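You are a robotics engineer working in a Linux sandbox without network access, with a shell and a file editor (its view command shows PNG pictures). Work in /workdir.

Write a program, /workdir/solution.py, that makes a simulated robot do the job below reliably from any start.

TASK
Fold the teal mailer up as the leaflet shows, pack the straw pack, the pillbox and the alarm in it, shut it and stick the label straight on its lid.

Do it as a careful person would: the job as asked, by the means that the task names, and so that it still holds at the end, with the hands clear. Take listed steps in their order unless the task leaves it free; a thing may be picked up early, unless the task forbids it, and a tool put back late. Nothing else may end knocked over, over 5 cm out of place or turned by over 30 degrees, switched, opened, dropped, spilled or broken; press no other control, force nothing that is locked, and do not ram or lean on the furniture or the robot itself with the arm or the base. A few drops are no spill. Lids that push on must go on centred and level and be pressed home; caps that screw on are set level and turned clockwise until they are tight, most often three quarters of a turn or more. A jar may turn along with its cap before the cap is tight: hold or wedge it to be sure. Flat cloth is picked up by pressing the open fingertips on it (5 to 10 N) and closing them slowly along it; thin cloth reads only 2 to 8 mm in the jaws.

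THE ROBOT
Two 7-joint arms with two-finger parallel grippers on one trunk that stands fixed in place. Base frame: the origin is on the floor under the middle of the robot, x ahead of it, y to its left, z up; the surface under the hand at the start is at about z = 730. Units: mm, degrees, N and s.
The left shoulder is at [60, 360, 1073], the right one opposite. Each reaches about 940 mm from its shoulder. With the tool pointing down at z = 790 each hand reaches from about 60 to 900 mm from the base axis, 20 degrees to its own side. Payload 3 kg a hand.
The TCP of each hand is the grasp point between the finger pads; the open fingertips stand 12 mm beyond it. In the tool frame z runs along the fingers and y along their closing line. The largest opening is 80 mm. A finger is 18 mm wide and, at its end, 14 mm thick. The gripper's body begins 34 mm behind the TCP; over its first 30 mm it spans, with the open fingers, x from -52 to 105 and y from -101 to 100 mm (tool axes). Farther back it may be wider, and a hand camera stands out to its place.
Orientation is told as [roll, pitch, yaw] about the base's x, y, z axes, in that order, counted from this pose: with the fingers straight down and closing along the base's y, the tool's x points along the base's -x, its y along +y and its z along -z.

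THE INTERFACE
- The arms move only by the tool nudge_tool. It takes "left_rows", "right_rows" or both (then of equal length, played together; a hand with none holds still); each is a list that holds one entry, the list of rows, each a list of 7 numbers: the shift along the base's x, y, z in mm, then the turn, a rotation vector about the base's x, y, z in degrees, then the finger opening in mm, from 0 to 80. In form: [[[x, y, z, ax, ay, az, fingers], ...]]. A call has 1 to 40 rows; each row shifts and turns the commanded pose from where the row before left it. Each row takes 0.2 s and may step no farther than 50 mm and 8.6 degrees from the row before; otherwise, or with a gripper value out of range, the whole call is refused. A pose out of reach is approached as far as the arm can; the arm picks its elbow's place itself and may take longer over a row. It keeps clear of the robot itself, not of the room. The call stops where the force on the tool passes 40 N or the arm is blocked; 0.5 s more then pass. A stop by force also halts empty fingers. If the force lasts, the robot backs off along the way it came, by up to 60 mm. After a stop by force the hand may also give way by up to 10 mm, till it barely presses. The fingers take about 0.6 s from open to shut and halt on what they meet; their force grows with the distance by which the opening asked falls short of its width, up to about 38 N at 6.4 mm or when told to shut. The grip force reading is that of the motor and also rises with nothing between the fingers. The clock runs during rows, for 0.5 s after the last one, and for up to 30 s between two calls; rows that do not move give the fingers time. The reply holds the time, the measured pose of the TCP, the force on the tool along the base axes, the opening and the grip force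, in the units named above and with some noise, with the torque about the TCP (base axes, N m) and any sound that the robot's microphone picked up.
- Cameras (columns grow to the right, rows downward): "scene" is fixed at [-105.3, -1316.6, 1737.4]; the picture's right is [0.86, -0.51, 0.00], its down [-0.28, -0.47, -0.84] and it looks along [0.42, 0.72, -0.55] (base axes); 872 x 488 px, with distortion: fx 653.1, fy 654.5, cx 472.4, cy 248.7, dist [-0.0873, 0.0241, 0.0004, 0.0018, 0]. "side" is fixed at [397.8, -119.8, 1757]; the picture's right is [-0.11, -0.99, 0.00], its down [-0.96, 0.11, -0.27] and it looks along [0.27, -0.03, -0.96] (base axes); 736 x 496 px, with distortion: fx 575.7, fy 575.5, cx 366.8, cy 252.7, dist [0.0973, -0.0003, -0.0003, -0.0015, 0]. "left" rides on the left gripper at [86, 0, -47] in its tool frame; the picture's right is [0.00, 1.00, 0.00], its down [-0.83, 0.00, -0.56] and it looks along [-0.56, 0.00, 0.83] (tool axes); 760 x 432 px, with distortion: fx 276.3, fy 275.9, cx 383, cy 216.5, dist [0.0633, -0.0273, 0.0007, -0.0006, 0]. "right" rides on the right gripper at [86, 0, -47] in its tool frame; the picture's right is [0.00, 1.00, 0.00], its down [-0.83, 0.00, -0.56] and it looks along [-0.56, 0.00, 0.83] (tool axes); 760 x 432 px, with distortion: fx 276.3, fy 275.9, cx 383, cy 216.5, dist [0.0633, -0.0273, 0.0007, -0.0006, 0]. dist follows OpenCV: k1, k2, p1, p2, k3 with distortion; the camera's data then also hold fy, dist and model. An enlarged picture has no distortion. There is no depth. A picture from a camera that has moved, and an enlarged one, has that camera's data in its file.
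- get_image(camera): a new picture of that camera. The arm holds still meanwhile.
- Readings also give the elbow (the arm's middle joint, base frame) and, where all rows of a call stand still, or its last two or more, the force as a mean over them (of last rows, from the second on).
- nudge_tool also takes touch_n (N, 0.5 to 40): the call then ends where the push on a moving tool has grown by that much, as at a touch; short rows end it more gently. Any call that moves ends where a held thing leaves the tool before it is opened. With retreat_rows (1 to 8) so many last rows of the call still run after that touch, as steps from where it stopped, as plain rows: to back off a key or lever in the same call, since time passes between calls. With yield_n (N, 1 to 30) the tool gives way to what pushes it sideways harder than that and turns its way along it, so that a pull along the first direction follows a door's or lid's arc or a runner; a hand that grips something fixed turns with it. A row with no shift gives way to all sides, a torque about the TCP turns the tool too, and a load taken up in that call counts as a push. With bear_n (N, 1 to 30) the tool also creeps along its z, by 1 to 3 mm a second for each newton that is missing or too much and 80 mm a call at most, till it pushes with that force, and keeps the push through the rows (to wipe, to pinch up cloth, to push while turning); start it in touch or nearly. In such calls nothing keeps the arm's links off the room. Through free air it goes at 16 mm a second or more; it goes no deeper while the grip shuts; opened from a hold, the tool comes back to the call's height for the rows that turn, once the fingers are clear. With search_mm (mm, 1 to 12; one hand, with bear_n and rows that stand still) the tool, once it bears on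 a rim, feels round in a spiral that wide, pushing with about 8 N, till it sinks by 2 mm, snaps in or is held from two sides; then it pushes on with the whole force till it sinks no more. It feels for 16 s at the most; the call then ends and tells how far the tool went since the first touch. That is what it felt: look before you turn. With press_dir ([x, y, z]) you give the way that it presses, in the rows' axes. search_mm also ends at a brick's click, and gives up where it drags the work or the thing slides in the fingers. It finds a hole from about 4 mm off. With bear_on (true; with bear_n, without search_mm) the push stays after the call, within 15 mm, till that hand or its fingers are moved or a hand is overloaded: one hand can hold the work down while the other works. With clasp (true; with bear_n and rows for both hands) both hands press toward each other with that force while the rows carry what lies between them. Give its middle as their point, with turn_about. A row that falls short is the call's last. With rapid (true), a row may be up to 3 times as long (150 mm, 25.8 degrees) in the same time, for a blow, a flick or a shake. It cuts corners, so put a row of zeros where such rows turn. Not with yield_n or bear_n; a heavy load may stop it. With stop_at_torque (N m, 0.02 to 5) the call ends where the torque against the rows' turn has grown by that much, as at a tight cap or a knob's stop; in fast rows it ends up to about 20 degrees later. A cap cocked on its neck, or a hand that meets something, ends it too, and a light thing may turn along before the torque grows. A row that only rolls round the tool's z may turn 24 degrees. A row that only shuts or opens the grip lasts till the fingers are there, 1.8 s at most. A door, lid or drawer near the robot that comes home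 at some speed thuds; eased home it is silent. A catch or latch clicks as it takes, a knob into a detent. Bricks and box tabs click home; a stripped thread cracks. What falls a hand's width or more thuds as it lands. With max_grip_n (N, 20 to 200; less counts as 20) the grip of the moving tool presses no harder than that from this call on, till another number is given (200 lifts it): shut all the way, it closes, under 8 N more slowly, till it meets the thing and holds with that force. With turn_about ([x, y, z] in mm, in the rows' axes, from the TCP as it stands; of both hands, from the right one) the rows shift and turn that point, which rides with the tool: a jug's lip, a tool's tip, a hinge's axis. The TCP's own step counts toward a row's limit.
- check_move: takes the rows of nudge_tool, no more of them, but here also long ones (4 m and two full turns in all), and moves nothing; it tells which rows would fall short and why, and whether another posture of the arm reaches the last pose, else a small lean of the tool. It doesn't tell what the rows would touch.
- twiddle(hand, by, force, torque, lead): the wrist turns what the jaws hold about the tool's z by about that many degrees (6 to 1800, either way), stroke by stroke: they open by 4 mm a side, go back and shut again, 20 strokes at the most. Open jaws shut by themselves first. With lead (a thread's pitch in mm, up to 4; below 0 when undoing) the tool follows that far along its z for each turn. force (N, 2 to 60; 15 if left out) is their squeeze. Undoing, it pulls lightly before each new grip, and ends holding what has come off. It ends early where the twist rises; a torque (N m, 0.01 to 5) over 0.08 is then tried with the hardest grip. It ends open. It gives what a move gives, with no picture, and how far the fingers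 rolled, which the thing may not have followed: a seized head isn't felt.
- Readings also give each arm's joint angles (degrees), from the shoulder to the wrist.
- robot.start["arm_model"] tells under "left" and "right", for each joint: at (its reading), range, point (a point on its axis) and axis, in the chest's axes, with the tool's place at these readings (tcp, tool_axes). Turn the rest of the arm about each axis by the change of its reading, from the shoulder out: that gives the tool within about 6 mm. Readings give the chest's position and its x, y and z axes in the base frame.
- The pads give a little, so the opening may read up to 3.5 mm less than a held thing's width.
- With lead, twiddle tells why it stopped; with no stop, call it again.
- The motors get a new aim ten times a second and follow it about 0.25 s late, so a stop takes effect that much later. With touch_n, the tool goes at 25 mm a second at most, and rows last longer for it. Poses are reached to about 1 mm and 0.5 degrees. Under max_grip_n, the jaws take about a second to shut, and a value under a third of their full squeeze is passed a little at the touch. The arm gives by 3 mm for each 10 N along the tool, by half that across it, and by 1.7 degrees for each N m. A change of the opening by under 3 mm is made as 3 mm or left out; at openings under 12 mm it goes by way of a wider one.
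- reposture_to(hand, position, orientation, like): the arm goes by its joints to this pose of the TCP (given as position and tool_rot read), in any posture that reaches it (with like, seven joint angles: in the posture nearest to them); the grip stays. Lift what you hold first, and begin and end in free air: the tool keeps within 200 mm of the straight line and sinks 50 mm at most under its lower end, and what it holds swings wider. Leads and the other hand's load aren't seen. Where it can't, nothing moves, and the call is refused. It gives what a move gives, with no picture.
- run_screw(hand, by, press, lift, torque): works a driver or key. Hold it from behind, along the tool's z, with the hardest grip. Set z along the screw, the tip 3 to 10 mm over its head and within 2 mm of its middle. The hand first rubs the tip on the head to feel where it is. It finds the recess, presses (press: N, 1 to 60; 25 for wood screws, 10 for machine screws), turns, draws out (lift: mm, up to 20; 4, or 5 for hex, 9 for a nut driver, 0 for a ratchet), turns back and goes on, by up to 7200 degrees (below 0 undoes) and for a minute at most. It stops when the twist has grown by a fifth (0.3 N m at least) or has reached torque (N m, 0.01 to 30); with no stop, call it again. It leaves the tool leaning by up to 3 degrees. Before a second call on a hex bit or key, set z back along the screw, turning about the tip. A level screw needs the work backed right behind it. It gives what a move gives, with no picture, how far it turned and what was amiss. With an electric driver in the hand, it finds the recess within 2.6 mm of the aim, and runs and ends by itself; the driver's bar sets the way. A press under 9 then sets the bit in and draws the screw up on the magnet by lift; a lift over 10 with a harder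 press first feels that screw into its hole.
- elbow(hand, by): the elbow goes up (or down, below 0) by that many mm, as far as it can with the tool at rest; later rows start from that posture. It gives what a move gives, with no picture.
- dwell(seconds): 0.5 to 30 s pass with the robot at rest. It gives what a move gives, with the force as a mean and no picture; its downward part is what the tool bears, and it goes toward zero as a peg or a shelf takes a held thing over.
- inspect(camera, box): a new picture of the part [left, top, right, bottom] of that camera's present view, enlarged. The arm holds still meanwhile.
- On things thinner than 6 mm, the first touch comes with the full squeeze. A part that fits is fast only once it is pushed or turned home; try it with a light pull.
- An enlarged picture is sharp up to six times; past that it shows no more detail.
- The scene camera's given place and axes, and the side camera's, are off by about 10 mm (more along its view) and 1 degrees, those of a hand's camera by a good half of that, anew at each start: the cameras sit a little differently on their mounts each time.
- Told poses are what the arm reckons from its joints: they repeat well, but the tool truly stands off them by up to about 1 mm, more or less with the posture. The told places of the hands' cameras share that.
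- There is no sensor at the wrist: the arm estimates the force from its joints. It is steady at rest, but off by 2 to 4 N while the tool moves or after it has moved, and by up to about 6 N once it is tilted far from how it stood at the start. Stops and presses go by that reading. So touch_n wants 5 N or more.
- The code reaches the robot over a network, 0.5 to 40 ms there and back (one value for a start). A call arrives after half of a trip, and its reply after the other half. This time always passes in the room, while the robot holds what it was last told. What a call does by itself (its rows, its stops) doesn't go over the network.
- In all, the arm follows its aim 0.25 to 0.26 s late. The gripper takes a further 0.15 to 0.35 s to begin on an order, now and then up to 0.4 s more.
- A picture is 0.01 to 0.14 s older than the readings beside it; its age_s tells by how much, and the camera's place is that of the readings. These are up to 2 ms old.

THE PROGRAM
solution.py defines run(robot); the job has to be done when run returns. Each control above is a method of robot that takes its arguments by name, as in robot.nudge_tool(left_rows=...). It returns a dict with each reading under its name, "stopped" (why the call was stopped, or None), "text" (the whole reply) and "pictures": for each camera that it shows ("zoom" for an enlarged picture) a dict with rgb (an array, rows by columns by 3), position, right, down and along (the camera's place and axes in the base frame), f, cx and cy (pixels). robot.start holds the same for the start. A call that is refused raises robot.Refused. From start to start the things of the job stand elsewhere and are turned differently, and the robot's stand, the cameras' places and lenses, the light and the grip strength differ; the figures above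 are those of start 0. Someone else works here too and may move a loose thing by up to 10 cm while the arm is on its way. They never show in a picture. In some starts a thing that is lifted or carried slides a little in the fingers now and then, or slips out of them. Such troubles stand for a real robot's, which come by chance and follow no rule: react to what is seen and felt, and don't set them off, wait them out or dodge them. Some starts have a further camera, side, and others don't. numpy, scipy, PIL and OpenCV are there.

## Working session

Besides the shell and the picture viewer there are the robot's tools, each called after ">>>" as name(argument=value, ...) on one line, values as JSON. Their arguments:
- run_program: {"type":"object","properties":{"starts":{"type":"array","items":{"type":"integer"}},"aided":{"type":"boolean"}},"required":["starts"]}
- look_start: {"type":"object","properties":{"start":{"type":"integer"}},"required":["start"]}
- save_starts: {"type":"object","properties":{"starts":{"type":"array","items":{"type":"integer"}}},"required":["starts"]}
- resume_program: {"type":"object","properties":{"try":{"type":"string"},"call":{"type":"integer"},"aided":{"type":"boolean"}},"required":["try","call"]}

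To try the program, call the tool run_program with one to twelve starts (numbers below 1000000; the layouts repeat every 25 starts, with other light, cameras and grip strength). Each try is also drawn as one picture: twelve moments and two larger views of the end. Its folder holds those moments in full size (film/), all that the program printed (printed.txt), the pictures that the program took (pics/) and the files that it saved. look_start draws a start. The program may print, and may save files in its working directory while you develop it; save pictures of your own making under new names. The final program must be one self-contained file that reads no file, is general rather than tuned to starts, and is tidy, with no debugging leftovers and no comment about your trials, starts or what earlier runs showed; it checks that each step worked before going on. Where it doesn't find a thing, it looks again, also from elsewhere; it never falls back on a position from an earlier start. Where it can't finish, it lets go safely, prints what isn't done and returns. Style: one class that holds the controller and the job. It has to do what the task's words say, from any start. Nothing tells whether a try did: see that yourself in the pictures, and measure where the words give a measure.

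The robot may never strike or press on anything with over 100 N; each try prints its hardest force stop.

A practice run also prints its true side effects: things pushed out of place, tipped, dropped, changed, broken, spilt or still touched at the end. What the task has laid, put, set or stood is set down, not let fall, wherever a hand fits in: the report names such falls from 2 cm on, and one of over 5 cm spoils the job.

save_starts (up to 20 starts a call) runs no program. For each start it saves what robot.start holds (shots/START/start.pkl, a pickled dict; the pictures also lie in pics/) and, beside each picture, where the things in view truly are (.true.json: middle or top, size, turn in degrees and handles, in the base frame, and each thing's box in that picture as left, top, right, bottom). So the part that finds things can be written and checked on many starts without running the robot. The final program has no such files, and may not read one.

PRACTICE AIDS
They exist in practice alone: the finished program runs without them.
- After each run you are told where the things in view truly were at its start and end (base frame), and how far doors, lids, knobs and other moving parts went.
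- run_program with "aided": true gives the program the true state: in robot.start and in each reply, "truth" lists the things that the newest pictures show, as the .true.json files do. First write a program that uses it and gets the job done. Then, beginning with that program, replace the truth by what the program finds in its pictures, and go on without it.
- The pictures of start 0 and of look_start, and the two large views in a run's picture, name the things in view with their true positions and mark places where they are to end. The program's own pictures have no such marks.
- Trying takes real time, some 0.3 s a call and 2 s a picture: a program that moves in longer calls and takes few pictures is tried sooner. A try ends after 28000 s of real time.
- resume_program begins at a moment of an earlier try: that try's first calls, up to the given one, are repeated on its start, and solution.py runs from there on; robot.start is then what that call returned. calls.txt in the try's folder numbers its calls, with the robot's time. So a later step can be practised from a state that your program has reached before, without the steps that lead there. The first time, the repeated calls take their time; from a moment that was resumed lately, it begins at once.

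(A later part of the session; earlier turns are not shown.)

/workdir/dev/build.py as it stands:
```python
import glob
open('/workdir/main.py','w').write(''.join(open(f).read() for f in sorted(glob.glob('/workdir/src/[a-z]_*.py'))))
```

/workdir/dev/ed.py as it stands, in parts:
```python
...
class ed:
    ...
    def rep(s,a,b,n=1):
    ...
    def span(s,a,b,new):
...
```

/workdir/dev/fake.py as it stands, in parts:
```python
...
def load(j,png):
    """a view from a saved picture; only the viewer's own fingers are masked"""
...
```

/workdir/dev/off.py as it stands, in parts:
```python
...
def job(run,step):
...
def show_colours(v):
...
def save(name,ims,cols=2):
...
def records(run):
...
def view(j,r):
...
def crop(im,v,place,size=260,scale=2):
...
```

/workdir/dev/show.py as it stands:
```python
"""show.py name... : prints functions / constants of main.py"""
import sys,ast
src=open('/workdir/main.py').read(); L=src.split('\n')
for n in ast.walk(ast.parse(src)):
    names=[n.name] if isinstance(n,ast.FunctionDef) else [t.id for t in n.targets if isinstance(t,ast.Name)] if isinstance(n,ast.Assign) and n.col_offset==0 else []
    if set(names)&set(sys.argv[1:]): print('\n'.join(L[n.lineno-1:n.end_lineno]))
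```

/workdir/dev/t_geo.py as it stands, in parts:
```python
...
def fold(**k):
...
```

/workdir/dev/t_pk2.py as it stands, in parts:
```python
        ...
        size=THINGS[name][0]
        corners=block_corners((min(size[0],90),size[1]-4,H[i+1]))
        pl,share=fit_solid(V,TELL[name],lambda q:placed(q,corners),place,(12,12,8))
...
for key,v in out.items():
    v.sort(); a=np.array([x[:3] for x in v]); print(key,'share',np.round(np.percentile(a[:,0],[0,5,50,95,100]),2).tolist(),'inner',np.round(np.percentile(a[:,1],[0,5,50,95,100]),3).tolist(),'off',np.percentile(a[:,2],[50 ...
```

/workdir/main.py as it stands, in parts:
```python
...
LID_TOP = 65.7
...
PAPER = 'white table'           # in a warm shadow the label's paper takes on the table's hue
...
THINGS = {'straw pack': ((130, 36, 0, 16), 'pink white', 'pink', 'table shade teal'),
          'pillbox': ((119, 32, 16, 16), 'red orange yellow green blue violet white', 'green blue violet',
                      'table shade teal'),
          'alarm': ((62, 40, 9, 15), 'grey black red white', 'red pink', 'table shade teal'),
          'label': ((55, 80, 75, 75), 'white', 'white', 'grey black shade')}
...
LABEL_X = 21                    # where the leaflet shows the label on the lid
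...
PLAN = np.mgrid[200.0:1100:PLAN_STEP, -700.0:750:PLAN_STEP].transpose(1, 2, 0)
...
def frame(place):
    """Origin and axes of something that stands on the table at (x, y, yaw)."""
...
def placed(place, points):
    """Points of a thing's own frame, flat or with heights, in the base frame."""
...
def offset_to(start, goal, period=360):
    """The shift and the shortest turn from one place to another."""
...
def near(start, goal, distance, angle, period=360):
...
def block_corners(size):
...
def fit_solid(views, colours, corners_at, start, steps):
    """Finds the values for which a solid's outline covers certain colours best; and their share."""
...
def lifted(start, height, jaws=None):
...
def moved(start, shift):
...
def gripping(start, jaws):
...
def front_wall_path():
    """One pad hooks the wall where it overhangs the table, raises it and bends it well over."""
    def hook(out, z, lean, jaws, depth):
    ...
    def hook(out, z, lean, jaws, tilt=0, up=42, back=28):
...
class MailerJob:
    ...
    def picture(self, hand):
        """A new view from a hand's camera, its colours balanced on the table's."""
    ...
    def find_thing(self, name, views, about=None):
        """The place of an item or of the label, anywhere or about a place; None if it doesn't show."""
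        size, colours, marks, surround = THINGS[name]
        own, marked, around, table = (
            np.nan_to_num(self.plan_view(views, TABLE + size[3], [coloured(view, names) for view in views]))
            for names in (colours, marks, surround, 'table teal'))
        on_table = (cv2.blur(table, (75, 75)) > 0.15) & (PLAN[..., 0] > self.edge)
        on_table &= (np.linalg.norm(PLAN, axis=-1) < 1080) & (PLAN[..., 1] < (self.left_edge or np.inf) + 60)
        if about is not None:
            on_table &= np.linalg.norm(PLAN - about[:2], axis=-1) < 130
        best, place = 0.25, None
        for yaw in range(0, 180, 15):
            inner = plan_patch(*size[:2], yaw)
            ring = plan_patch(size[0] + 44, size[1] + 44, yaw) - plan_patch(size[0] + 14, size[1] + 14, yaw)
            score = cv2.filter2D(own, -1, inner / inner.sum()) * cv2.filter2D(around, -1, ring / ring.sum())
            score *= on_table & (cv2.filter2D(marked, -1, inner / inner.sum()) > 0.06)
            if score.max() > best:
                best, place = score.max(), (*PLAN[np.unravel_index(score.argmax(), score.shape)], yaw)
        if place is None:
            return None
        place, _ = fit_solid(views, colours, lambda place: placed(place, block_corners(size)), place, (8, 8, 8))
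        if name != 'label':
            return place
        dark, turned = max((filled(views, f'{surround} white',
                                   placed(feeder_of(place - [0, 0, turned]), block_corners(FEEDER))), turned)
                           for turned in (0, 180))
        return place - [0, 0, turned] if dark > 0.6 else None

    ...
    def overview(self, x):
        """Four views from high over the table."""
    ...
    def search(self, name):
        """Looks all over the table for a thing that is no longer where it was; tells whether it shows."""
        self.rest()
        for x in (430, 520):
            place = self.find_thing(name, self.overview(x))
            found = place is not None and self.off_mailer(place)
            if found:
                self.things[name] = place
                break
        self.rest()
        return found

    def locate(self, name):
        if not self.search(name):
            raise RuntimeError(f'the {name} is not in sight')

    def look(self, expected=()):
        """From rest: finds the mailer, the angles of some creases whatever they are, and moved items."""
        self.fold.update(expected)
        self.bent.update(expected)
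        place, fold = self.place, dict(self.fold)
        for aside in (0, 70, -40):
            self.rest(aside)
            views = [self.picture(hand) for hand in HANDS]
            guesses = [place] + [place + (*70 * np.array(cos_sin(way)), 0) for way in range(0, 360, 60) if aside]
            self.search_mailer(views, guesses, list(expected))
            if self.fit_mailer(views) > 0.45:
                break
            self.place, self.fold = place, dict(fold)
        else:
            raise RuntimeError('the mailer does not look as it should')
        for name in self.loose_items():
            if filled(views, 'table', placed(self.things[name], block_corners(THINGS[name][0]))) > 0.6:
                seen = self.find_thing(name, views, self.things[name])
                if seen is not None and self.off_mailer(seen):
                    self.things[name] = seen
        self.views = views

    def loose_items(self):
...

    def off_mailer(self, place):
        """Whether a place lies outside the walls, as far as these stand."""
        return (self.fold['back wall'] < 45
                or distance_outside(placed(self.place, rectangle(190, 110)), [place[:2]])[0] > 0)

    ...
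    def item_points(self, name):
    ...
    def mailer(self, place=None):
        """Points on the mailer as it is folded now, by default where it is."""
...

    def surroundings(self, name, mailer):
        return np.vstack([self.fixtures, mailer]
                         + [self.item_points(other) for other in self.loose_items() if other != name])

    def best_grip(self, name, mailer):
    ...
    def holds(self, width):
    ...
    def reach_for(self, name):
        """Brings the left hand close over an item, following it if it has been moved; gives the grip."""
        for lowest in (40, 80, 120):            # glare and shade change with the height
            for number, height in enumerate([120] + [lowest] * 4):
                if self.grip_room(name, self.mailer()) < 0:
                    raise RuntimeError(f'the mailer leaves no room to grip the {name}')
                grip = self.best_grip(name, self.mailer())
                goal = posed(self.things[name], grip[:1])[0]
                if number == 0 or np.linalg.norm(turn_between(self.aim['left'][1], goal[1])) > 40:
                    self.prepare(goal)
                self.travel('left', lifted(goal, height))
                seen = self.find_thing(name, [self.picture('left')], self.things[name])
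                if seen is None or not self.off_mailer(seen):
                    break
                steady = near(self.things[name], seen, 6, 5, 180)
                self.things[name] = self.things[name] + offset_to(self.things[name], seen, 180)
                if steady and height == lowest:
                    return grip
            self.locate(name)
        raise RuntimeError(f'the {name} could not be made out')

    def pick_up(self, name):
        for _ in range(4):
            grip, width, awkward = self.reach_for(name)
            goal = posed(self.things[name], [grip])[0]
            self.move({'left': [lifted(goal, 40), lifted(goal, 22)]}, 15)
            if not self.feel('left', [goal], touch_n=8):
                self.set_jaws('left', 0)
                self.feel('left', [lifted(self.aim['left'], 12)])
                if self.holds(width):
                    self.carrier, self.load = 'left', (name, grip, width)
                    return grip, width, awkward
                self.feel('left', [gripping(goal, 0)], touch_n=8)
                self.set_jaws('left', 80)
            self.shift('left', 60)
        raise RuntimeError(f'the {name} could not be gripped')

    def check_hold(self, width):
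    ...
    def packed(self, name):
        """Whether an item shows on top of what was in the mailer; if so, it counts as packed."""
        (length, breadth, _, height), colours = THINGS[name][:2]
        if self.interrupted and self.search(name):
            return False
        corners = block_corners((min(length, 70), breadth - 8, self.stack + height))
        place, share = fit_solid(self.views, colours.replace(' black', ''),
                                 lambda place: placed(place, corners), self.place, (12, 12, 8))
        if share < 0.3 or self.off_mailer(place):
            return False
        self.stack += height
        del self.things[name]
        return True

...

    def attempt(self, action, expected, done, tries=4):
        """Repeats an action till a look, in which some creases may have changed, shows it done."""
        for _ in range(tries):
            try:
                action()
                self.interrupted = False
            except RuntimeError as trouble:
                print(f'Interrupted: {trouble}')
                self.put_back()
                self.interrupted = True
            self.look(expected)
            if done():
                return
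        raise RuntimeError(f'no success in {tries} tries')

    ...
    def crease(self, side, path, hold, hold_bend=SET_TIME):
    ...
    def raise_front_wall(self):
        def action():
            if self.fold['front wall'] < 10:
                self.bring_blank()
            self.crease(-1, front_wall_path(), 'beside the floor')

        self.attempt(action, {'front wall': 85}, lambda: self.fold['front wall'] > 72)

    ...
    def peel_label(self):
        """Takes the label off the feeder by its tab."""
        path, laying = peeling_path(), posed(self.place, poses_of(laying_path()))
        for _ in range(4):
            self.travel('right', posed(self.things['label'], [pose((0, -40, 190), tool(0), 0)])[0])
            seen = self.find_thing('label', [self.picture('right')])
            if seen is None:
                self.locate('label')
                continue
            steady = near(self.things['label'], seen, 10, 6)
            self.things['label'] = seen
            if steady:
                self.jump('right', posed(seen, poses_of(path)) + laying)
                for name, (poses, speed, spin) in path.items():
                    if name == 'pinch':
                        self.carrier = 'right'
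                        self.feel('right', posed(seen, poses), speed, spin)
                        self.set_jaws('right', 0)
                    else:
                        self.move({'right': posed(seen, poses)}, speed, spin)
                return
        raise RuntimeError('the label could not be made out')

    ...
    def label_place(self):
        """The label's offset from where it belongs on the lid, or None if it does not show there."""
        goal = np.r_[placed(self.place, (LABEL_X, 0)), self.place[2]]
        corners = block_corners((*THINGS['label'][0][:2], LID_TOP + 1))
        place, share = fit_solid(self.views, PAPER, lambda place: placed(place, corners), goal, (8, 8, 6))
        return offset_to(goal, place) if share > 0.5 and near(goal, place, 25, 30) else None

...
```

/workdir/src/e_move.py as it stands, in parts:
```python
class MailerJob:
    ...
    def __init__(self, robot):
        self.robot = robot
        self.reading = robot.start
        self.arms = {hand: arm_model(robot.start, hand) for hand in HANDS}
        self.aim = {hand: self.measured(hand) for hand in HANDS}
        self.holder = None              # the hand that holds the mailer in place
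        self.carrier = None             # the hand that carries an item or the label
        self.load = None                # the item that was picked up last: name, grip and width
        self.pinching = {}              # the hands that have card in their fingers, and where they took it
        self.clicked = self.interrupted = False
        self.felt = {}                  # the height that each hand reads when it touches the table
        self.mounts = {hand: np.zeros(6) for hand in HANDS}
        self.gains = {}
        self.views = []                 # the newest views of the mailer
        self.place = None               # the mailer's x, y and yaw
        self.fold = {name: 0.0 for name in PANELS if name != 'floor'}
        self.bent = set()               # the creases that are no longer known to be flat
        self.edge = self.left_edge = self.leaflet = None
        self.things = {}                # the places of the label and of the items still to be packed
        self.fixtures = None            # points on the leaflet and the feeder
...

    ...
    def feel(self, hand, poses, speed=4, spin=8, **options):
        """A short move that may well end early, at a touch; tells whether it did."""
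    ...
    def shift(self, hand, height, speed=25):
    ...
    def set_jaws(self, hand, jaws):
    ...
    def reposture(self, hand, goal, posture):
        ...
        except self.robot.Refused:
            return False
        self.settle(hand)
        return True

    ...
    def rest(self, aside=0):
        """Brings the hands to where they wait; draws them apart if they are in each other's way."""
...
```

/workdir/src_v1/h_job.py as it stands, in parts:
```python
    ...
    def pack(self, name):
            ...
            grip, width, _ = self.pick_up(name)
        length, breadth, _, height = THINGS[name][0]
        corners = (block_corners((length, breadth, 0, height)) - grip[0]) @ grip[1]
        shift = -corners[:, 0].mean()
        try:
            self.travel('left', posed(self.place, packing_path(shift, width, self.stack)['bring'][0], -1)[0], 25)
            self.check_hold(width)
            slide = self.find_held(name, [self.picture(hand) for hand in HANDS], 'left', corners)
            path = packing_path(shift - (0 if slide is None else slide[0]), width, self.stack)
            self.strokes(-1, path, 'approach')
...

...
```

```bash
cd /workdir; for f in $(grep -l "slipped" runs/*/log.txt); do echo "== $f"; grep -B1 -A7 "slipped" $f | grep "STOP\|INTERR\|packed\|find " | cut -c1-190 | head -6; done
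```

```text
== runs/067_start8/log.txt
      STOP call 168 stopped in row 5 (left hand): the held thing left the tool; the commanded pose is now the measured one
   INTERRUPTED the item slipped out of the fingers ['park:1702', 'set_down:1693', 'check_hold:1679']
      find pillbox 1 [720. 216.  -2.] err [ 0. -1.  1.]
      find pillbox 1 [721.  216.8  -4. ] err [ 1.  -0.2 -1. ]
== runs/069_start8/log.txt
      STOP call 373 stopped in row 4 (left hand): the held thing left the tool; the commanded pose is now the measured one
   INTERRUPTED the item slipped out of the fingers ['in_place:1854', 'pack:1749', 'check_hold:1708']
   packed alarm False (array([-248.1,  180.6,    7. ]), np.float64(41.86474370601235), 0)
      find alarm 1 [680. 308. 127.] err [-2. -1. -5.]
      find alarm 1 [683.2 308.  131. ] err [ 1.2 -1.  -1. ]
== runs/077_start7/log.txt
   INTERRUPTED the item slipped out of the fingers ['in_place:1914', 'pack:1806', 'check_hold:1765']
   packed alarm False (array([-209.3,   41.4,    7. ]), np.float64(71.35823261087268), 0)
      find alarm 1 [506.2 211.  162. ] err [-0.8 -1.  -2. ]
      find alarm 1 [505.  211.8 164. ] err [-2.  -0.2  0. ]
== runs/078_start23/log.txt
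      STOP call 56 stopped in row 5 (left hand): the held thing left the tool; the commanded pose is now the measured one
   INTERRUPTED the item slipped out of the fingers ['park:1793', 'set_down:1784', 'check_hold:1770']
      find pillbox 1 [699. 308.   2.] err [-1.  1. -2.]
      find pillbox 1 [700. 306.   4.] err [ 0. -1.  0.]
== runs/079_start13/log.txt
   INTERRUPTED the item slipped out of the fingers ['in_place:1953', 'pack:1846', 'check_hold:1796']
      find alarm 4 [524.  180.   67.5] err [-2.  -2.  -2.5]
   packed alarm False (array([-179.8,   42.6,    7. ]), np.float64(-20.602440610770074), 0)
      find alarm 1 [528. 184.  68.] err [ 2.  2. -2.]
      find alarm 1 [524. 180.  72.] err [-2. -2.  2.]
== runs/079_start15/log.txt
   INTERRUPTED the item slipped out of the fingers ['in_place:1953', 'pack:1846', 'check_hold:1796']
      find straw pack 4 [445.  179.8  91. ] err [-1.  -2.2  1. ]
   packed straw pack False (array([-182.6,  -31.9,    8. ]), np.float64(0.7936269320767195), 0)
      find straw pack 1 [445.  179.8  90.5] err [-1.  -2.2  0.5]
      find straw pack 1 [445.  180.   90.5] err [-1.  -2.   0.5]
== runs/079_start17/log.txt
      STOP call 450 stopped in row 3 (left hand): the held thing left the tool; the commanded pose is now the measured one
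   INTERRUPTED the item slipped out of the fingers ['in_place:1953', 'pack:1846', 'check_hold:1796']
      find alarm 4 [448.  343.2  90. ] err [ 0.  -0.8 -2. ]
   packed alarm False (array([-346.3,  -27.5,    7. ]), np.float64(0.6366011326574608), 0)
      find alarm 1 [448. 344.  96.] err [0. 0. 4.]
      find alarm 1 [448.2 342.   90. ] err [ 0.2 -2.  -2. ]
== runs/085_start19/log.txt
   INTERRUPTED the item slipped out of the fingers ['in_place:1955', 'pack:1848', 'check_hold:1798']
      find straw pack 4 [629.8 249.   90. ] err [1.8 1.  0. ]
   packed straw pack False (array([-248.2,  148.3,    8. ]), np.float64(0.06572660158576582), 0)
      find straw pack 1 [628.8 246.5  89.5] err [ 0.8 -1.5 -0.5]
      find straw pack 1 [629.2 246.8  89.5] err [ 1.2 -1.2 -0.5]
== runs/085_start20/log.txt
   INTERRUPTED the item slipped out of the fingers ['in_place:1955', 'pack:1848', 'check_hold:1798']
      find alarm 4 [465.8 238.   89. ] err [-1.2 -3.   0. ]
   packed alarm False (array([-201.3,  -30.8,    7. ]), np.float64(-2.024232669644732), 0)
      find alarm 1 [466. 240.  90.] err [-1. -1.  1.]
      find alarm 1 [466.  237.2  90. ] err [-1.  -3.8  1. ]
== runs/087_start223/log.txt
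   INTERRUPTED the item slipped out of the fingers ['in_place:1965', 'pack:1858', 'check_hold:1808']
      find straw pack 4 [574.  216.   94.8] err [ 0.  -2.  -0.2]
   packed straw pack False (array([-216.5,   97.3,    8. ]), np.float64(4.485358432530589), 0)
      find straw pack 1 [574.8 216.2  95.5] err [ 0.8 -1.8  0.5]
      find straw pack 1 [574.5 216.5  95.5] err [ 0.5 -1.5  0.5]
== runs/092_start302/log.txt
   INTERRUPTED the item slipped out of the fingers ['park:1836', 'set_down:1818', 'check_hold:1804']
      find straw pack 1 [599.2 381.5  90. ] err [ 1.2 -0.5  0. ]
      find straw pack 1 [599.5 382.   90. ] err [1.5 0.  0. ]
      STOP call 60 stopped in row 4 (left hand): the held thing left the tool; the commanded pose is now the measured one
   INTERRUPTED the item slipped out of the fingers ['park:1836', 'set_down:1818', 'check_hold:1804']
      find alarm 1 [854.  38. 116.] err [2. 0. 0.]
== runs/093_start302/log.txt
   INTERRUPTED the item slipped out of the fingers ['park:1891', 'set_down:1869', 'check_hold:1855']
      find alarm 1 [857.8   7.  116. ] err [ 0.8 -3.   1. ]
      find alarm 1 [858.   6. 117.] err [ 1. -4.  2.]
== runs/093_start414/log.txt
      STOP call 452 stopped in row 4 (left hand): the held thing left the tool; the commanded pose is now the measured one
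   INTERRUPTED the item slipped out of the fingers ['in_place:2022', 'pack:1911', 'check_hold:1855']
      find alarm 4 [541.5 428.   16. ] err [ 1.5 -1.   2. ]
   packed alarm False (array([-368.1,   41.9,    7. ]), np.float64(-76.10711066548642), 0)
      find alarm 1 [543.  429.5  13.8] err [ 3.   0.5 -0.2]
      find alarm 1 [542. 431.  16.] err [2. 2. 2.]
== runs/093_start424/log.txt
      STOP call 485 stopped in row 5 (left hand): the held thing left the tool; the commanded pose is now the measured one
   INTERRUPTED the item slipped out of the fingers ['in_place:2022', 'pack:1911', 'check_hold:1855']
      find straw pack 4 [414.5 382.   90. ] err [-0.5  0.   0. ]
   packed straw pack False (array([-381.6,  -65.2,    8. ]), np.float64(0.7952769385227327), 0)
      find straw pack 1 [414.  382.5  89.8] err [-1.   0.5 -0.2]
      find straw pack 1 [413.8 382.2  90. ] err [-1.2  0.2  0. ]
```

```bash
cd /workdir/dev; export OMP_NUM_THREADS=1 OPENBLAS_NUM_THREADS=1; sed -i "s/TELL=.*/TELL={'straw pack':'pink','pillbox':'red orange yellow green blue violet white','alarm':'grey'}/; s/corners=block_corners((min(size\[0\],90),size\[1\]-4,H\[i+1\]))/corners=block_corners((min(size[0],90),size[1]-4,H[i+1]))/" t_pk2.py; sed -i 's/print(key,/print(key,np.round(a[:3,0],2).tolist(),/' t_pk2.py; python t_pk2.py; grep -n "STEP\|label" ../runs/093_start414/log.txt | tail -12 | cut -c1-200;  grep -n "label" ../runs/093_start410/log.txt | cut -c1-200
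```

```text
('straw pack', 0) [0.0, 0.0, 0.0] share [0.0, 0.0, 0.0, 0.0, 0.0] inner [0.0, 0.0, 0.0, 0.0, 0.0] off [12.1 26.2] 092_start305 092_start307 [0.0, 0.0, 0.0]
('straw pack', 1) [0.81, 0.82, 0.85] share [0.81, 0.86, 0.92, 0.98, 0.99] inner [0.242, 0.254, 0.275, 0.295, 0.298] off [6.2 8.1] 077_start12 087_start213 [0.242, 0.248, 0.254]
('pillbox', 0) [0.0, 0.0, 0.0] share [0.0, 0.01, 0.1, 0.18, 0.27] inner [0.003, 0.005, 0.021, 0.037, 0.054] off [18.4 28.3] 087_start213 077_start12 [0.003, 0.004, 0.005]
('pillbox', 1) [0.57, 0.57, 0.58] share [0.57, 0.58, 0.64, 0.71, 0.73] inner [0.153, 0.157, 0.174, 0.198, 0.201] off [15.4 24.6] 085_start135 079_start15 [0.153, 0.156, 0.156]
('alarm', 0) [0.09, 0.09, 0.1] share [0.09, 0.1, 0.16, 0.23, 0.26] inner [0.022, 0.028, 0.039, 0.055, 0.062] off [22.5 44.3] 093_start416 085_start135 [0.022, 0.026, 0.026]
('alarm', 1) [0.22, 0.53, 0.55] share [0.22, 0.56, 0.64, 0.66, 0.66] inner [0.053, 0.123, 0.135, 0.141, 0.144] off [ 3.  41.6] 093_start424 085_start22 [0.053, 0.113, 0.122]
157:STEP 13 pack the straw pack call 398 t 909.8
168:STEP 14 pack the pillbox call 419 t 940.0
179:STEP 15 pack the alarm call 440 t 972.8
200:STEP 16 raise the lid call 487 t 1038.8
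207:STEP 17 shut the lid call 504 t 1078.2
216:STEP 18 stick the label on call 535 t 1143.8
217:      find label 1 [ 840. -441. -112.] err [-1. -1.  0.]
219:      held label [-3.   2.1  1. ] (array([-1.5,  1.8, 35.8]), array([ 0. ,  2.3, 30.6]), -90.0, 42)
226:   label [-2.  0.  0.] (array([20.5, -1.5, 64. ]), np.float64(0.9634301585862204), 3, [792.0, 796.0])
227:STEP 19 smooth the label down call 558 t 1197.1
239:   label [-2.5  0.   9. ] (array([21.2, -1.9, 64. ]), np.float64(0.702343520576278), 3, [792.0, 796.0])
240:FAILED smooth the label down RuntimeError('the label does not lie straight on the lid')
5:      find label 8 [ 816.  -355.   -71.5] err [ 1.  -4.  -2.5]
221:STEP 18 stick the label on call 546 t 1177.0
222:      find label 1 [ 483.8 -336.    86. ] err [-331.2   15.   155. ]
223:      find label 1 None err None
224:      find label 4 [ 816.  -355.   -68.2] err [ 1.  -4.   0.8]
225:      find label 1 [ 481.5 -337.5   90.5] err [-333.5   13.5  159.5]
226:      find label 1 None err None
227:      find label 4 [ 815.5 -354.   -72. ] err [ 0.5 -3.  -3. ]
228:   INTERRUPTED the label could not be made out ['lay_label:2237', 'peel_label:2221']
231:   label None (array([400.2, 320.4,  75. ]), np.float64(22.255138979445263), 0, [805.0, 806.0])
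232:      find label 1 [ 815.8 -351.   -69.2] err [ 0.8  0.  -0.2]
234:      held label [0.6 0.  0.5] (array([ 0.2,  2.6, 35. ]), array([ 0. ,  2.3, 30.6]), -91.0, 43)
241:   label [ 1.  0. -3.] (array([20.6, -0.4, 64. ]), np.float64(0.19151381881459884), 2, [792.0, 796.0])
242:STEP 19 smooth the label down call 600 t 1290.8
254:   label [ 1.  -2.   2.2] (array([19.9, -0.3, 64. ]), np.float64(0.16507734905502502), 3, [792.0, 796.0])
```

```bash
cd /workdir/dev; export OMP_NUM_THREADS=1 OPENBLAS_NUM_THREADS=1; cat > t_lb0.py <<'E'
from off import *
data=[]
for d in sorted(glob.glob('/workdir/runs/*/views.pkl')):
    run=d.split('/')[-2]
    if int(run[:3])<85 or not os.path.exists('/workdir/runs/%s/state_19.pkl'%run) or not os.path.exists('/workdir/runs/%s/state_12.pkl'%run): continue
    st=pickle.load(open('/workdir/runs/%s/state_19.pkl'%run,'rb'))
    R=records(run); 
    pairs=[(a,b) for a,b in zip(R,R[1:]) if a['hand']=='left' and b['hand']=='right' and 'look' in a['by'][-3:] and 'look' in b['by'][-3:] and b['call']==a['call']+1 and b['call']>=st['calls']]
    for p in pairs: data.append((run,p,st['place']))
pickle.dump(data,open('/tmp/lb.pkl','wb')); print(len(data))
ims=[]
for run,p,place in data:
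    if run in('093_start414','093_start410'):
        j=job(run,19)
        for r in p:
            v=view(j,r); ims+= [crop(v['rgb']*1.2,v,place,130,2),crop(show_colours(v),v,place,130,2)]
save('/tmp/lb.png',ims,8)
E
python t_lb0.py; python show.py climb near offset_to
```

```text
70
def offset_to(start, goal, period=360):
    """The shift and the shortest turn from one place to another."""
    return np.r_[np.subtract(goal, start)[:2], wrap(goal[2] - start[2], period)]
def near(start, goal, distance, angle, period=360):
    x, y, yaw = offset_to(start, goal, period)
    return np.hypot(x, y) < distance and abs(yaw) < angle
def climb(score, start, steps, halvings):
    """Maximises a score by stepping along one coordinate at a time."""
    best, steps = np.array(start, float), np.array(steps, float)
    top = score(best)
    for _ in range(halvings + 1):
        for _ in range(20):
            before = top
            for move in np.diag(steps):
                for trial in (best + move, best - move):
                    value = score(trial)
                    if value > top:
                        best, top = trial, value
                        break
            if top == before:
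                break
        steps /= 2
    return best, top
```

View /tmp/lb.png

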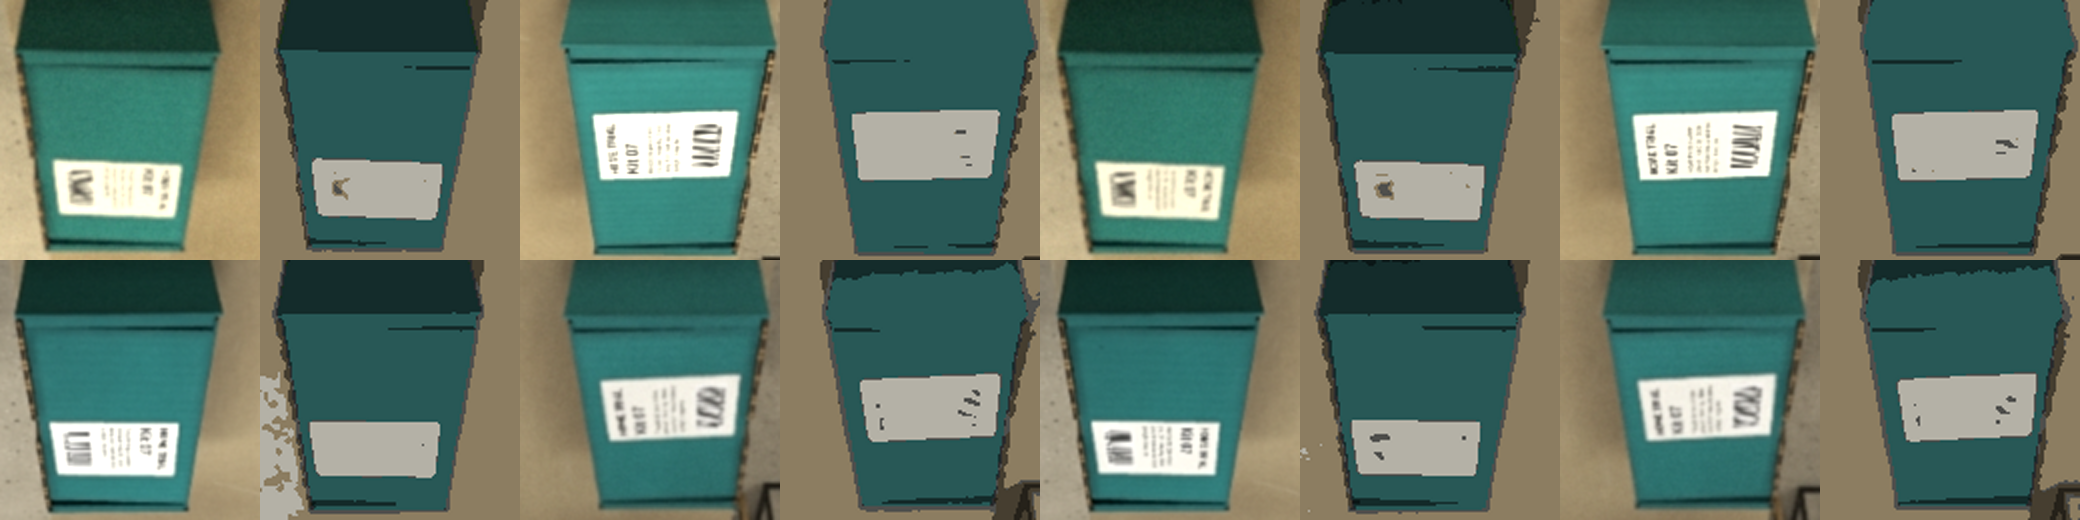

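```bash
cd /workdir/dev; export OMP_NUM_THREADS=1 OPENBLAS_NUM_THREADS=1; cat > t_lb1.py <<'E'
from off import *
data=pickle.load(open('/tmp/lb.pkl','rb')); out={}
for run,p,place in data:
    j=job(run,19); V=[view(j,r) for r in p]; t=p[1]['truth']['label']; m=p[1]['truth']['teal mailer']
    place=np.array([*m['centre'][:2],m['yaw']]) if 0 else j.place
    goal=np.r_[placed(place,(LABEL_X,0)),place[2]]
    for size,z,col in (((55,80),1,PAPER),((59,84),1,PAPER),((55,80),-1.5,PAPER),((57,82),-1.5,PAPER),((60,86),-1.5,PAPER),((60,86),-1.5,'white')):
        corners=block_corners((*size,LID_TOP+z))
        pl,share=fit_solid(V,col,lambda q:placed(q,corners),goal,(8,8,6))
        out.setdefault((size,z,col),[]).append((*offset_to((*t['centre'][:2],t['yaw']),pl),share))
print(t)
for k,v in out.items(): v=np.array(v); print(k,v.mean(0),v.std(0),np.abs(v).max(0),v[:,3].min().round(2))
E
python t_lb1.py
```

```text
{'name': 'label', 'centre': [474.0, -25.0, 794.0], 'size': [55.0, 80.0, 0.0], 'yaw': -89.0, 'tilt': 3, 'foot_top_z': [792.0, 796.0]}
((55, 80), 1, 'white table') [ 1.5 11.4  1.2  0.9] [ 6.8 71.9  4.9  0. ] [ 46.2 442.1  30.9   1. ] 0.83
((59, 84), 1, 'white table') [2.  6.9 1.3 0.9] [ 9.4 42.5  4.   0. ] [ 59.2 257.3  27.2   1. ] 0.78
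((55, 80), -1.5, 'white table') [-1.5 10.2  1.3  0.9] [21.3 61.4  6.9  0. ] [171.8 450.1  58.    1. ] 0.88
((57, 82), -1.5, 'white table') [ 1.6 10.7  1.4  0.9] [ 7.9 64.4  6.6  0. ] [ 50.2 478.1  42.9   1. ] 0.85
((60, 86), -1.5, 'white table') [ 4.1 12.3  1.5  0.9] [18.1 81.5 11.4  0. ] [108.5 636.1  87.9   1. ] 0.76
((60, 86), -1.5, 'white') [-0.8 12.9  0.3  0.8] [ 7.5 73.6  2.7  0.1] [ 51.8 442.3  14.5   0.9] 0.0
```

```bash
cd /workdir/dev; export OMP_NUM_THREADS=1 OPENBLAS_NUM_THREADS=1; python - <<'E'
s=open('t_lb1.py').read()
s=s.replace("    place=np.array([*m","    if t['centre'][2]<790 or t['centre'][2]>798 or not near(j.place,(*t['centre'][:2],t['yaw']),40,20): print('skip',run); continue\n    place=np.array([*m")
s=s.replace("((60,86),-1.5,'white')):","((60,86),-1.5,'white'),((64,90),-1.5,PAPER),((50,90),-1.5,PAPER)):")
open('t_lb1.py','w').write(s)
E
python t_lb1.py
```

```text
skip 085_start19
skip 085_start19
{'name': 'label', 'centre': [474.0, -25.0, 794.0], 'size': [55.0, 80.0, 0.0], 'yaw': -89.0, 'tilt': 3, 'foot_top_z': [792.0, 796.0]}
((55, 80), 1, 'white table') [ 0.3 -0.9  0.4  0.9] [0.7 1.3 1.6 0. ] [2.2 3.9 4.3 1. ] 0.83
((59, 84), 1, 'white table') [ 0.4 -0.4  0.7  0.9] [1.  1.1 2.  0. ] [2.2 2.9 8.  0.9] 0.78
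((55, 80), -1.5, 'white table') [0.2 0.  0.5 0.9] [0.8 1.  1.1 0. ] [2.2 2.5 3.6 1. ] 0.88
((57, 82), -1.5, 'white table') [0.3 0.1 0.3 0.9] [0.7 0.9 1.  0. ] [2.5 2.2 2.6 1. ] 0.85
((60, 86), -1.5, 'white table') [ 2.1 -0.5 -0.3  0.8] [13.1  7.2  2.   0. ] [108.5  58.5  12.5   1. ] 0.76
((60, 86), -1.5, 'white') [ 0.5  0.3 -0.1  0.8] [1.4 1.2 1.5 0. ] [2.8 3.  4.2 0.9] 0.76
((64, 90), -1.5, 'white table') [  89.7 -118.    24.     1. ] [92.7 72.1 28.5  0.1] [180.5 182.1  82.7   1. ] 0.74
((50, 90), -1.5, 'white table') [18.9 -1.5 -0.2  0.9] [26.  13.1  3.1  0. ] [155.3 107.9  10.1   1. ] 0.81
```

```bash
cd /workdir; sed -n '/STEP 2 /,/STEP 3 /p' runs/093_start424/log.txt | cut -c1-190; python dev/show.py front_wall_path HOLDS; python dev/tally.py 092 093 | tail -30
```

```text
STEP 2 raise the front wall call 70 t 146.9
   push [ 535.1 -168.3  -96.8] -> [450.   0. -90.]
      felt {'left': np.float64(0.3), 'right': np.float64(0.3)} [5.0, 10.3]
      z [2.9 1.3] [-0.5  1.5  0.3]
      z [1.6 0.8] [-0.5  1.5  0.3]
      z [1.9 1.3] [0.9 5.  1.3]
      z [1.5 1.6] [0.5 6.6 1.6]
      z [1.7 0.8] [0.4 6.8 1.6]
      pushed c84 l[-153   75    2] e[0 2 0] F[ 2 -1 -1] g0/16 r[154 -72   3] e[1 1 0] F[0 0 1] g0/16 [0.9 6.5 1.5]   
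   look c89 t184 [454.7  -1.2 -88.4] err [-0.2  1.8 -0. ] share 0.99  cpu 1
      feel c97 r F[ 2 -2 10] [-0.6  1.8  0. ]   
      bear c98 r F[ 6 -6 26] [-0.6  2.   0.3]   
      approach c100 l[-58 -89  22] e[ 0 -1  1] F[-1 -1  2] g80/0 r F[ 5 -6 24] [-0.7  2.6  0.2]   
      touch c101 l[-58 -72   7] e[ 0 -1  0] F[0 0 1] g80/0 r F[ 5 -5 23] [-0.7  2.6  0.2]   
      lift c102 l[-58 -13  55] e[ 0 -1  0] F[-1  1  1] g80/0 r F[ 2 -2 23] [-1.3  4.9 -0.6]   
      bend c103 l[-58   5  28] e[ 0 -1  0] F[-1 -1  1] g30/0 r F[ 2 -2 24] [-1.3  4.9 -0.6]   
      leave c105 l[-58 -53 100] e[ 0 -1 -1] F[ 0  1 -1] g30/0 r F[ 2 -2 23] [-1.3  4.9 -0.6]   
   look c110 t243 [457.5  -0.7 -89.1] err [-1.2  2.   0. ] share 0.90 *fw -0/-0 cpu 1
      feel c115 r F[ 0 -3 11] [-0.8  2.   0.1]   
      bear c116 r F[ 3 -7 26] [-0.8  2.   0.1]   
      approach c118 l[-57 -88  21] e[1 0 0] F[0 0 3] g80/0 r F[ 3 -7 24] [-1.   2.   0.1]   
      touch c119 l[-57 -72   6] e[ 0 -1  0] F[ 0 -1  2] g80/0 r F[ 3 -6 24] [-1.   2.   0.1]   
      lift c120 l[-56 -12  55] e[2 0 0] F[ 1 -1  1] g80/0 r F[ 3 -2 24] [-1.9  6.3 -0.9] fw 6  
      bend c121 l[-56   6  27] e[ 2  0 -1] F[1 0 0] g30/0 r F[ 2 -2 24] [-1.9  6.1 -0.6] fw 6  
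      leave c123 l[-56 -52 101] e[2 0 0] F[-2  1  0] g30/0 r F[ 1 -2 24] [-1.9  6.1 -0.6] fw 6  
   look c128 t295 [461.7   0.5 -90.1] err [-0.5  1.3  0.1] share 0.89 *fw 5/6 cpu 1
      feel c133 r F[ 1 -2  6] [-0.6  1.9  0.2]   
      bear c134 r F[ 5 -6 24] [-0.6  1.9  0.2]   
      approach c136 l[-58 -88  21] e[ 0 -1  0] F[-1  0  1] g80/0 r F[ 3 -5 24] [-0.8  1.8  0.3]   
      touch c137 l[-58 -71   6] e[0 0 0] F[0 1 1] g80/0 r F[ 3 -4 23] [-0.8  1.8  0.3]   
      lift c138 l[-58 -12  56] e[0 0 0] F[ 1 -3  1] g80/0 r F[ 2 -2 24] [-2.   4.8 -0.7] fw 84  
      bend c139 l[-58   5  31] e[ 0 -1  3] F[-3 -8 11] g31/2 r F[ 1 -1 23] [-2.   5.6 -1. ] rfe -13 fw 142 lfe -13  
      leave c141 l[-59 -52 100] e[-1 -1 -1] F[-2  0  2] g30/0 r F[ 1 -1 24] [-2.   5.6 -1. ] rfe -7 fw 85 lfe -7  
   look c146 t347 [465.4   2.1 -91.3] err [-0.5  1.1  0.3] share 0.75 *fw 85/85 rfe 0/-7 lfe 0/-7 cpu 1
STEP 3 raise the back wall call 146 t 347.1
HOLDS = {'beside the floor': (resting_on((100, 21, CARD), tool(90, 21, 90), 80), 24),
         'outer wall': (resting_on((147, 0, CARD), tool(0, 20, 0), 50), 20),
         'top of the front wall': (pose((55, -57, 63.5), leaning(-15, 0), 0, (0, 95, -34)), 19),
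         'top of the side wall': (pose((86.5, -15, 65.2), tool(0), 0, (-52, 0, -45)), 20)}
def front_wall_path():
    """One pad hooks the wall where it overhangs the table, raises it and bends it well over."""
    def hook(out, z, lean, jaws, depth):
        return pose((58, -51.5 - out, z), tool(0, lean, -90), jaws, (0, jaws / 2, TIP - depth))

    def swung(angle):
        cos, sin = cos_sin(angle)
        length, depth = (62.5, np.interp(angle, [30, 90], [6, 12])) if angle <= 90 else (50, 0)
        return hook(length * cos + HALF * sin - np.interp(angle, [0, 15, 40, 80], [3.2, 4.4, 3, 0]),
                    HALF + length * sin - HALF * cos, np.interp(angle, [50, 90], [18, 5]),
                    np.interp(angle, [90, 135], [80, 30]), depth)

    return dict(approach=([hook(76, 60, 18, 80, 6), hook(76, 14, 18, 80, 6)], 25, 8),
                touch=([hook(71, 0, 18, 80, 6), hook(59.5, 0, 18, 80, 6)], 2, 8),
                lift=([swung(angle) for angle in (4, 8, 14, 20, 30, 40, 50, 60, 70, 80, 90)], 3, 8),
                bend=([swung(angle) for angle in (105, 120, 135, 145, 151)], 4, 8),
                leave=([hook(out, z, 5, 30, 0) for out, z in ((-25, 48), (15, 50), (15, 100))], 10, 8))
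092_start209 err [-0.6 -0.7  0.2] 5:bw,rfe | 7:bw,lfe
092_start300 err [ 0.6  0.6 -0.2] 5:bw,rfe | 7:bw,lfe | 9:low,low,low I10 F16 | 10:I2 F2 FAILED
092_start301 err [-1.  -0.6 -0.1] 5:bw,rfe | 7:bw,lfe
092_start302 err [ 0.4 -0.8 -0.1] 1:I5 S4 FAILED
092_start303 err [-0.5 -0.2 -0.1] 5:bw,rfe | 7:bw,lfe
092_start304 err [-0.6  0.4  0.1] 5:bw,rfe | 7:bw,lfe | 18:l,l,l,l I4 F4 S2 FAILED
092_start305 err [-0.1  0.3  0.2] 5:bw,rfe | 7:bw,lfe
092_start307 err [-0.8 -0.6 -0.1] 5:bw,rfe | 7:bw,lfe
092_start312 err [ 1.6 -0.3  0. ] 2:push3 | 5:bw,rfe | 7:bw,lfe
092_start315 err [ 0.3 -1.1 -0.1] 5:bw,rfe | 7:bw,lfe
092_start318 err [0.3 0.  0.2] 5:bw,rfe,rfe,rfe I2 S2 GAP | 7:bw,lfe | 13:I1 S1
092_start319 err [ 0.3 -0.1  0.2] 5:bw,rfe | 7:bw,lfe
093_start300 err [ 0.8  0.5 -0.1] 5:bw,rfe | 7:bw,lfe
093_start302 err [ 0.4 -0.8 -0.1] 1:I1 | 5:bw,rfe | 7:bw,lfe
093_start304 err [-0.7  0.5  0.1] 2:F1 | 5:bw,rfe | 7:bw,lfe
093_start406 err [-0.4  1.  -0.2] 5:bw,rfe | 7:bw,lfe
093_start410 err [-0.6 -0.7  0.2] 5:bw,rfe | 7:bw,lfe | 18:l,l I1
093_start414 err [0.4 0.6 0.1] 5:bw,rfe | 7:bw,lfe | 15:I1 | 19:FAILED
093_start416 err [1.3 0.5 0. ] 5:bw,rfe | 7:bw,lfe
093_start420 err [-1.  -0.7  0.2] 2:F1 | 5:bw,rfe | 7:bw,lfe
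093_start421 err [ 0.   1.  -0.1] 5:bw,rfe | 7:bw,lfe
093_start422 err [-0.8  0.9  0. ] 2:push3 | 5:bw,rfe | 7:bw,lfe
093_start423 err [0.6 0.2 0.2] 5:bw,rfe | 7:bw,lfe
093_start424 err [-0.2  1.3  0.3] 2:fw,fw,fw | 5:bw,rfe | 7:bw,lfe | 8:F1 | 13:I1 | 15:I1
```

```bash
cd /workdir/dev; export OMP_NUM_THREADS=1 OPENBLAS_NUM_THREADS=1; python show.py distance_outside item_points block_points fixture_points; cat > e94.py <<'E'
from ed import ed
with ed('a_head') as f:
    f.rep("from scipy.spatial.distance import cdist\n","from scipy.spatial import cKDTree\nfrom scipy.spatial.distance import cdist\n")
    f.rep("FEEDER = (120, 118, 0, 75)\n","""# The colours by which each item shows against the one that is packed before it.
PACKED = {'straw pack': 'pink', 'pillbox': 'red orange yellow green blue violet white', 'alarm': 'grey'}
FEEDER = (120, 118, 0, 75)
""")
with ed('c_paths') as f:
    f.rep("def front_wall_path():","def front_wall_path(deeper=0):")
    f.rep("np.interp(angle, [0, 15, 40, 80], [3.2, 4.4, 3, 0]),","np.interp(angle, [0, 15, 40, 80], bites),")
    f.rep("    return dict(approach=([hook(76, 60, 18, 80, 6)","    bites = [3.2 + deeper, 4.4 + deeper, 3 + deeper, 0]\n    return dict(approach=([hook(76, 60, 18, 80, 6)")
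    f.rep("hook(59.5, 0, 18, 80, 6)","hook(59.5 - deeper, 0, 18, 80, 6)")
with ed('e_move') as f:
    f.rep("        self.fixtures = None            # points","        self.fallen = set()             # the items that have slipped from the fingers\n        self.fixtures = None            # points")
with ed('f_see') as f:
    f.rep("""        best, place = 0.25, None
""","""        best, place = 0.25, None
        if name in self.fallen:         # its marks may face down, so the other things are ruled out instead
            on_table &= cKDTree(self.surroundings(name, self.mailer()[:0])[:, :2]).query(PLAN)[0] > 12
            best, marked = 0.4, np.ones_like(marked)
""")
    f.rep("""        if about is not None:
            on_table &= np.linalg""","""        on_table &= self.off_mailer(PLAN)
        if about is not None:
            on_table &= np.linalg""")
    f.span("            place = self.find_thing(name, self.overview(x))","        self.rest()\n        return found","""            place = self.find_thing(name, self.overview(x))
            if place is not None:
                self.things[name] = place
                break
""")
E
sed -n 1,30p ed.py
```

```text
def distance_outside(outline, points):
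    """How far each point lies outside an outline; below zero inside it."""
    outline = np.asarray(outline, np.float32)
    return -np.array([cv2.pointPolygonTest(outline, (float(x), float(y)), True) for x, y in points])
def block_points(place, size):
    rim = rim_samples(rectangle(*size[:2]), 12)[0]
    return placed(place, np.vstack([at_height(rim, z) for z in np.arange(size[3], 0, -25)]))
def fixture_points(leaflet, label):
    """Points on the leaflet, on the feeder and round the label that juts out of it."""
    across, up = np.mgrid[0:1:22j, 0.03:1:12j].reshape(2, -1, 1)
    sheet = LEAFLET[0] + across * (LEAFLET[1] - LEAFLET[0]) + up * (LEAFLET[3] - LEAFLET[0])
    return np.vstack([placed(leaflet, sheet), block_points(feeder_of(label), FEEDER),
                      block_points(label, np.add(THINGS['label'][0], (16, 16, 0, 0)))])
    def item_points(self, name):
        return block_points(self.things[name], THINGS[name][0])
"""edit helper: with ed('e_move') as f: f.rep(a,b); f.span(start,end,new)"""
class ed:
    def __init__(s,n): s.p=f'/workdir/src/{n}.py' if '/' not in n else n; s.s=open(s.p).read()
    def __enter__(s): return s
    def __exit__(s,t,*a):
        if t is None: open(s.p,'w').write(s.s)
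    def rep(s,a,b,n=1):
        assert s.s.count(a)==n,(s.s.count(a),a); s.s=s.s.replace(a,b)
    def span(s,a,b,new):
        assert s.s.count(a)==1,(s.s.count(a),a); i=s.s.index(a); j=s.s.index(b,i+1) if b else len(s.s); s.s=s.s[:i]+new+s.s[j:]
```

```bash
cd /workdir/dev; export OMP_NUM_THREADS=1 OPENBLAS_NUM_THREADS=1; cat > e94.py <<'E'
from ed import ed
with ed('a_head') as f:
    f.rep("from scipy.spatial.distance import cdist\n","from scipy.spatial import cKDTree\nfrom scipy.spatial.distance import cdist\n")
    f.rep("FEEDER = (120, 118, 0, 75)\n","""# The colours by which each item shows against the one that is packed before it.
PACKED = {'straw pack': 'pink', 'pillbox': 'red orange yellow green blue violet white', 'alarm': 'grey'}
FEEDER = (120, 118, 0, 75)
""")
with ed('c_paths') as f:
    f.rep("def front_wall_path():","def front_wall_path(deeper=0):")
    f.rep("np.interp(angle, [0, 15, 40, 80], [3.2, 4.4, 3, 0]),","np.interp(angle, [0, 15, 40, 80], bites),")
    f.rep("    return dict(approach=([hook(76, 60, 18, 80, 6)","    bites = [3.2 + deeper, 4.4 + deeper, 3 + deeper, 0]\n    return dict(approach=([hook(76, 60, 18, 80, 6)")
    f.rep("hook(59.5, 0, 18, 80, 6)","hook(59.5 - deeper, 0, 18, 80, 6)")
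with ed('e_move') as f:
    f.rep("        self.fixtures = None            # points","        self.fallen = set()             # the items that have slipped from the fingers\n        self.fixtures = None            # points")
with ed('g_plan') as f:
    f.rep("""    def surroundings(self, name, mailer):
        return np.vstack([self.fixtures, mailer]
                         + [self.item_points(other) for other in self.loose_items() if other != name])
""","""    def surroundings(self, name, *more):
        \"\"\"Points on the fixtures and on the items other than one, with any that are given.\"\"\"
        others = [self.item_points(other) for other in self.loose_items() if other != name]
        return np.vstack([self.fixtures, *others, *more])
""")
with ed('f_see') as f:
    f.rep("""        if about is not None:
            on_table &= np.linalg.norm(PLAN - about[:2], axis=-1) < 130
""","""        on_table &= self.off_mailer(PLAN)
        if about is not None:
            on_table &= np.linalg.norm(PLAN - about[:2], axis=-1) < 130
        # What has fallen may lie with its marks down, wherever no other thing is known to be.
        unclaimed = name in self.fallen and cKDTree(self.surroundings(name)[:, :2]).query(PLAN)[0] > 22
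""")
    f.rep("            score *= on_table & (cv2.filter2D(marked, -1, inner / inner.sum()) > 0.06)\n",
          "            shown = cv2.filter2D(marked, -1, inner / inner.sum()) > 0.06\n            score *= on_table & (shown | unclaimed & (score > 0.4))\n")
    f.rep("        if name != 'label':\n            return place\n","        if name != 'label':\n            return place if self.off_mailer(place) else None\n")
    f.span("            found = place is not None and self.off_mailer(place)","    def locate(","""            if place is not None:
                self.things[name] = place
                break
        self.rest()
        return place is not None

""")
    f.rep("if seen is not None and self.off_mailer(seen):","if seen is not None:")
    f.span("    def off_mailer(self, place):",None,'''    def off_mailer(self, points):
        """Whether points lie outside the walls, as far as these stand."""
        offsets = (points[..., :2] - self.place[:2]) @ frame(self.place)[1][:2, :2]
        return (np.abs(offsets) > (95, 55)).any(-1) | (self.fold['back wall'] < 45)
''')
with ed('h_job') as f:
    f.rep("if seen is None or not self.off_mailer(seen):","if seen is None:")
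    f.rep("""                self.feel('left', [gripping(goal, 0)], touch_n=8)
                self.set_jaws('left', 80)
            self.shift('left', 60)
        raise RuntimeError(f'the {name} could not be gripped')
""","""                on_edge = self.holds(THINGS[name][0][3])
                self.feel('left', [gripping(goal, 0)], touch_n=8)
                self.set_jaws('left', 80)
                if on_edge:
                    self.lay_flat()
            self.shift('left', 60)
        raise RuntimeError(f'the {name} could not be gripped')

    def lay_flat(self):
        \"\"\"Tips an item that has come to stand on its edge between the open fingers away from the mailer.\"\"\"
        start = lifted(self.aim['left'], 14)
        across = start[1][:, 1] * [1, 1, 0]
        away = across * np.sign(across @ (start[0] - frame(self.place)[0]))
        self.feel('left', [start, moved(start, 55 * away)], touch_n=8)
""")
    f.rep("""            self.carrier = None
            raise RuntimeError('the item slipped""","""            self.carrier = None
            self.fallen.add(self.load[0])
            raise RuntimeError('the item slipped""")
    f.span("        (length, breadth, _, height), colours = THINGS[name][:2]","            return False\n        self.stack","""        length, breadth, _, height = THINGS[name][0]
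        if self.interrupted and self.search(name):
            return False
        corners = block_corners((min(length, 90), breadth - 4, self.stack + height))
        place, share = fit_solid(self.views, PACKED[name], lambda place: placed(place, corners),
                                 self.place, (12, 12, 8))
        if share < 0.4 or self.off_mailer(place):
""")
    f.rep("def attempt(self, action, expected, done, tries=4):","def attempt(self, action, expected, done, tries=5):")
    f.rep("""            self.crease(-1, front_wall_path(), 'beside the floor')

""","""            self.crease(-1, front_wall_path(next(bites, 3)), 'beside the floor')

        bites = iter((0, 1.5))
""")
    f.rep("seen = self.find_thing('label', [self.picture('right')])","seen = self.find_thing('label', [self.picture('right')], self.things['label'])")
    f.rep("LID_TOP + 1))","LID_TOP - 1.5))")
E
python e94.py && python build.py && python unused.py; python - <<'E'
from off import *
run='093_start424'; R=records(run); j=job(run,15); j.fallen={'alarm'}
S=[r for r in R if 'search' in r['by'] and r['call']>554]
print(len(S))
for k in range(0,len(S),4):
    V=[view(j,r) for r in S[k:k+4]]
    for fl in (set(),{'alarm'}): j.fallen=fl; print(j.find_thing('alarm',V), S[k]['truth']['alarm'])
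E
```

```text
unused ['__init__']
attrs []
long []
8
None {'name': 'alarm', 'centre': [588.0, 131.0, 737.0], 'size': [62.0, 40.0, 15.0], 'yaw': -91.0, 'tilt': 180, 'foot_top_z': [730.0, 745.0]}
[ 422. -688.    8.] {'name': 'alarm', 'centre': [588.0, 131.0, 737.0], 'size': [62.0, 40.0, 15.0], 'yaw': -91.0, 'tilt': 180, 'foot_top_z': [730.0, 745.0]}
None {'name': 'alarm', 'centre': [588.0, 131.0, 737.0], 'size': [62.0, 40.0, 15.0], 'yaw': -91.0, 'tilt': 180, 'foot_top_z': [730.0, 745.0]}
[ 484.  -700.2  146. ] {'name': 'alarm', 'centre': [588.0, 131.0, 737.0], 'size': [62.0, 40.0, 15.0], 'yaw': -91.0, 'tilt': 180, 'foot_top_z': [730.0, 745.0]}
```

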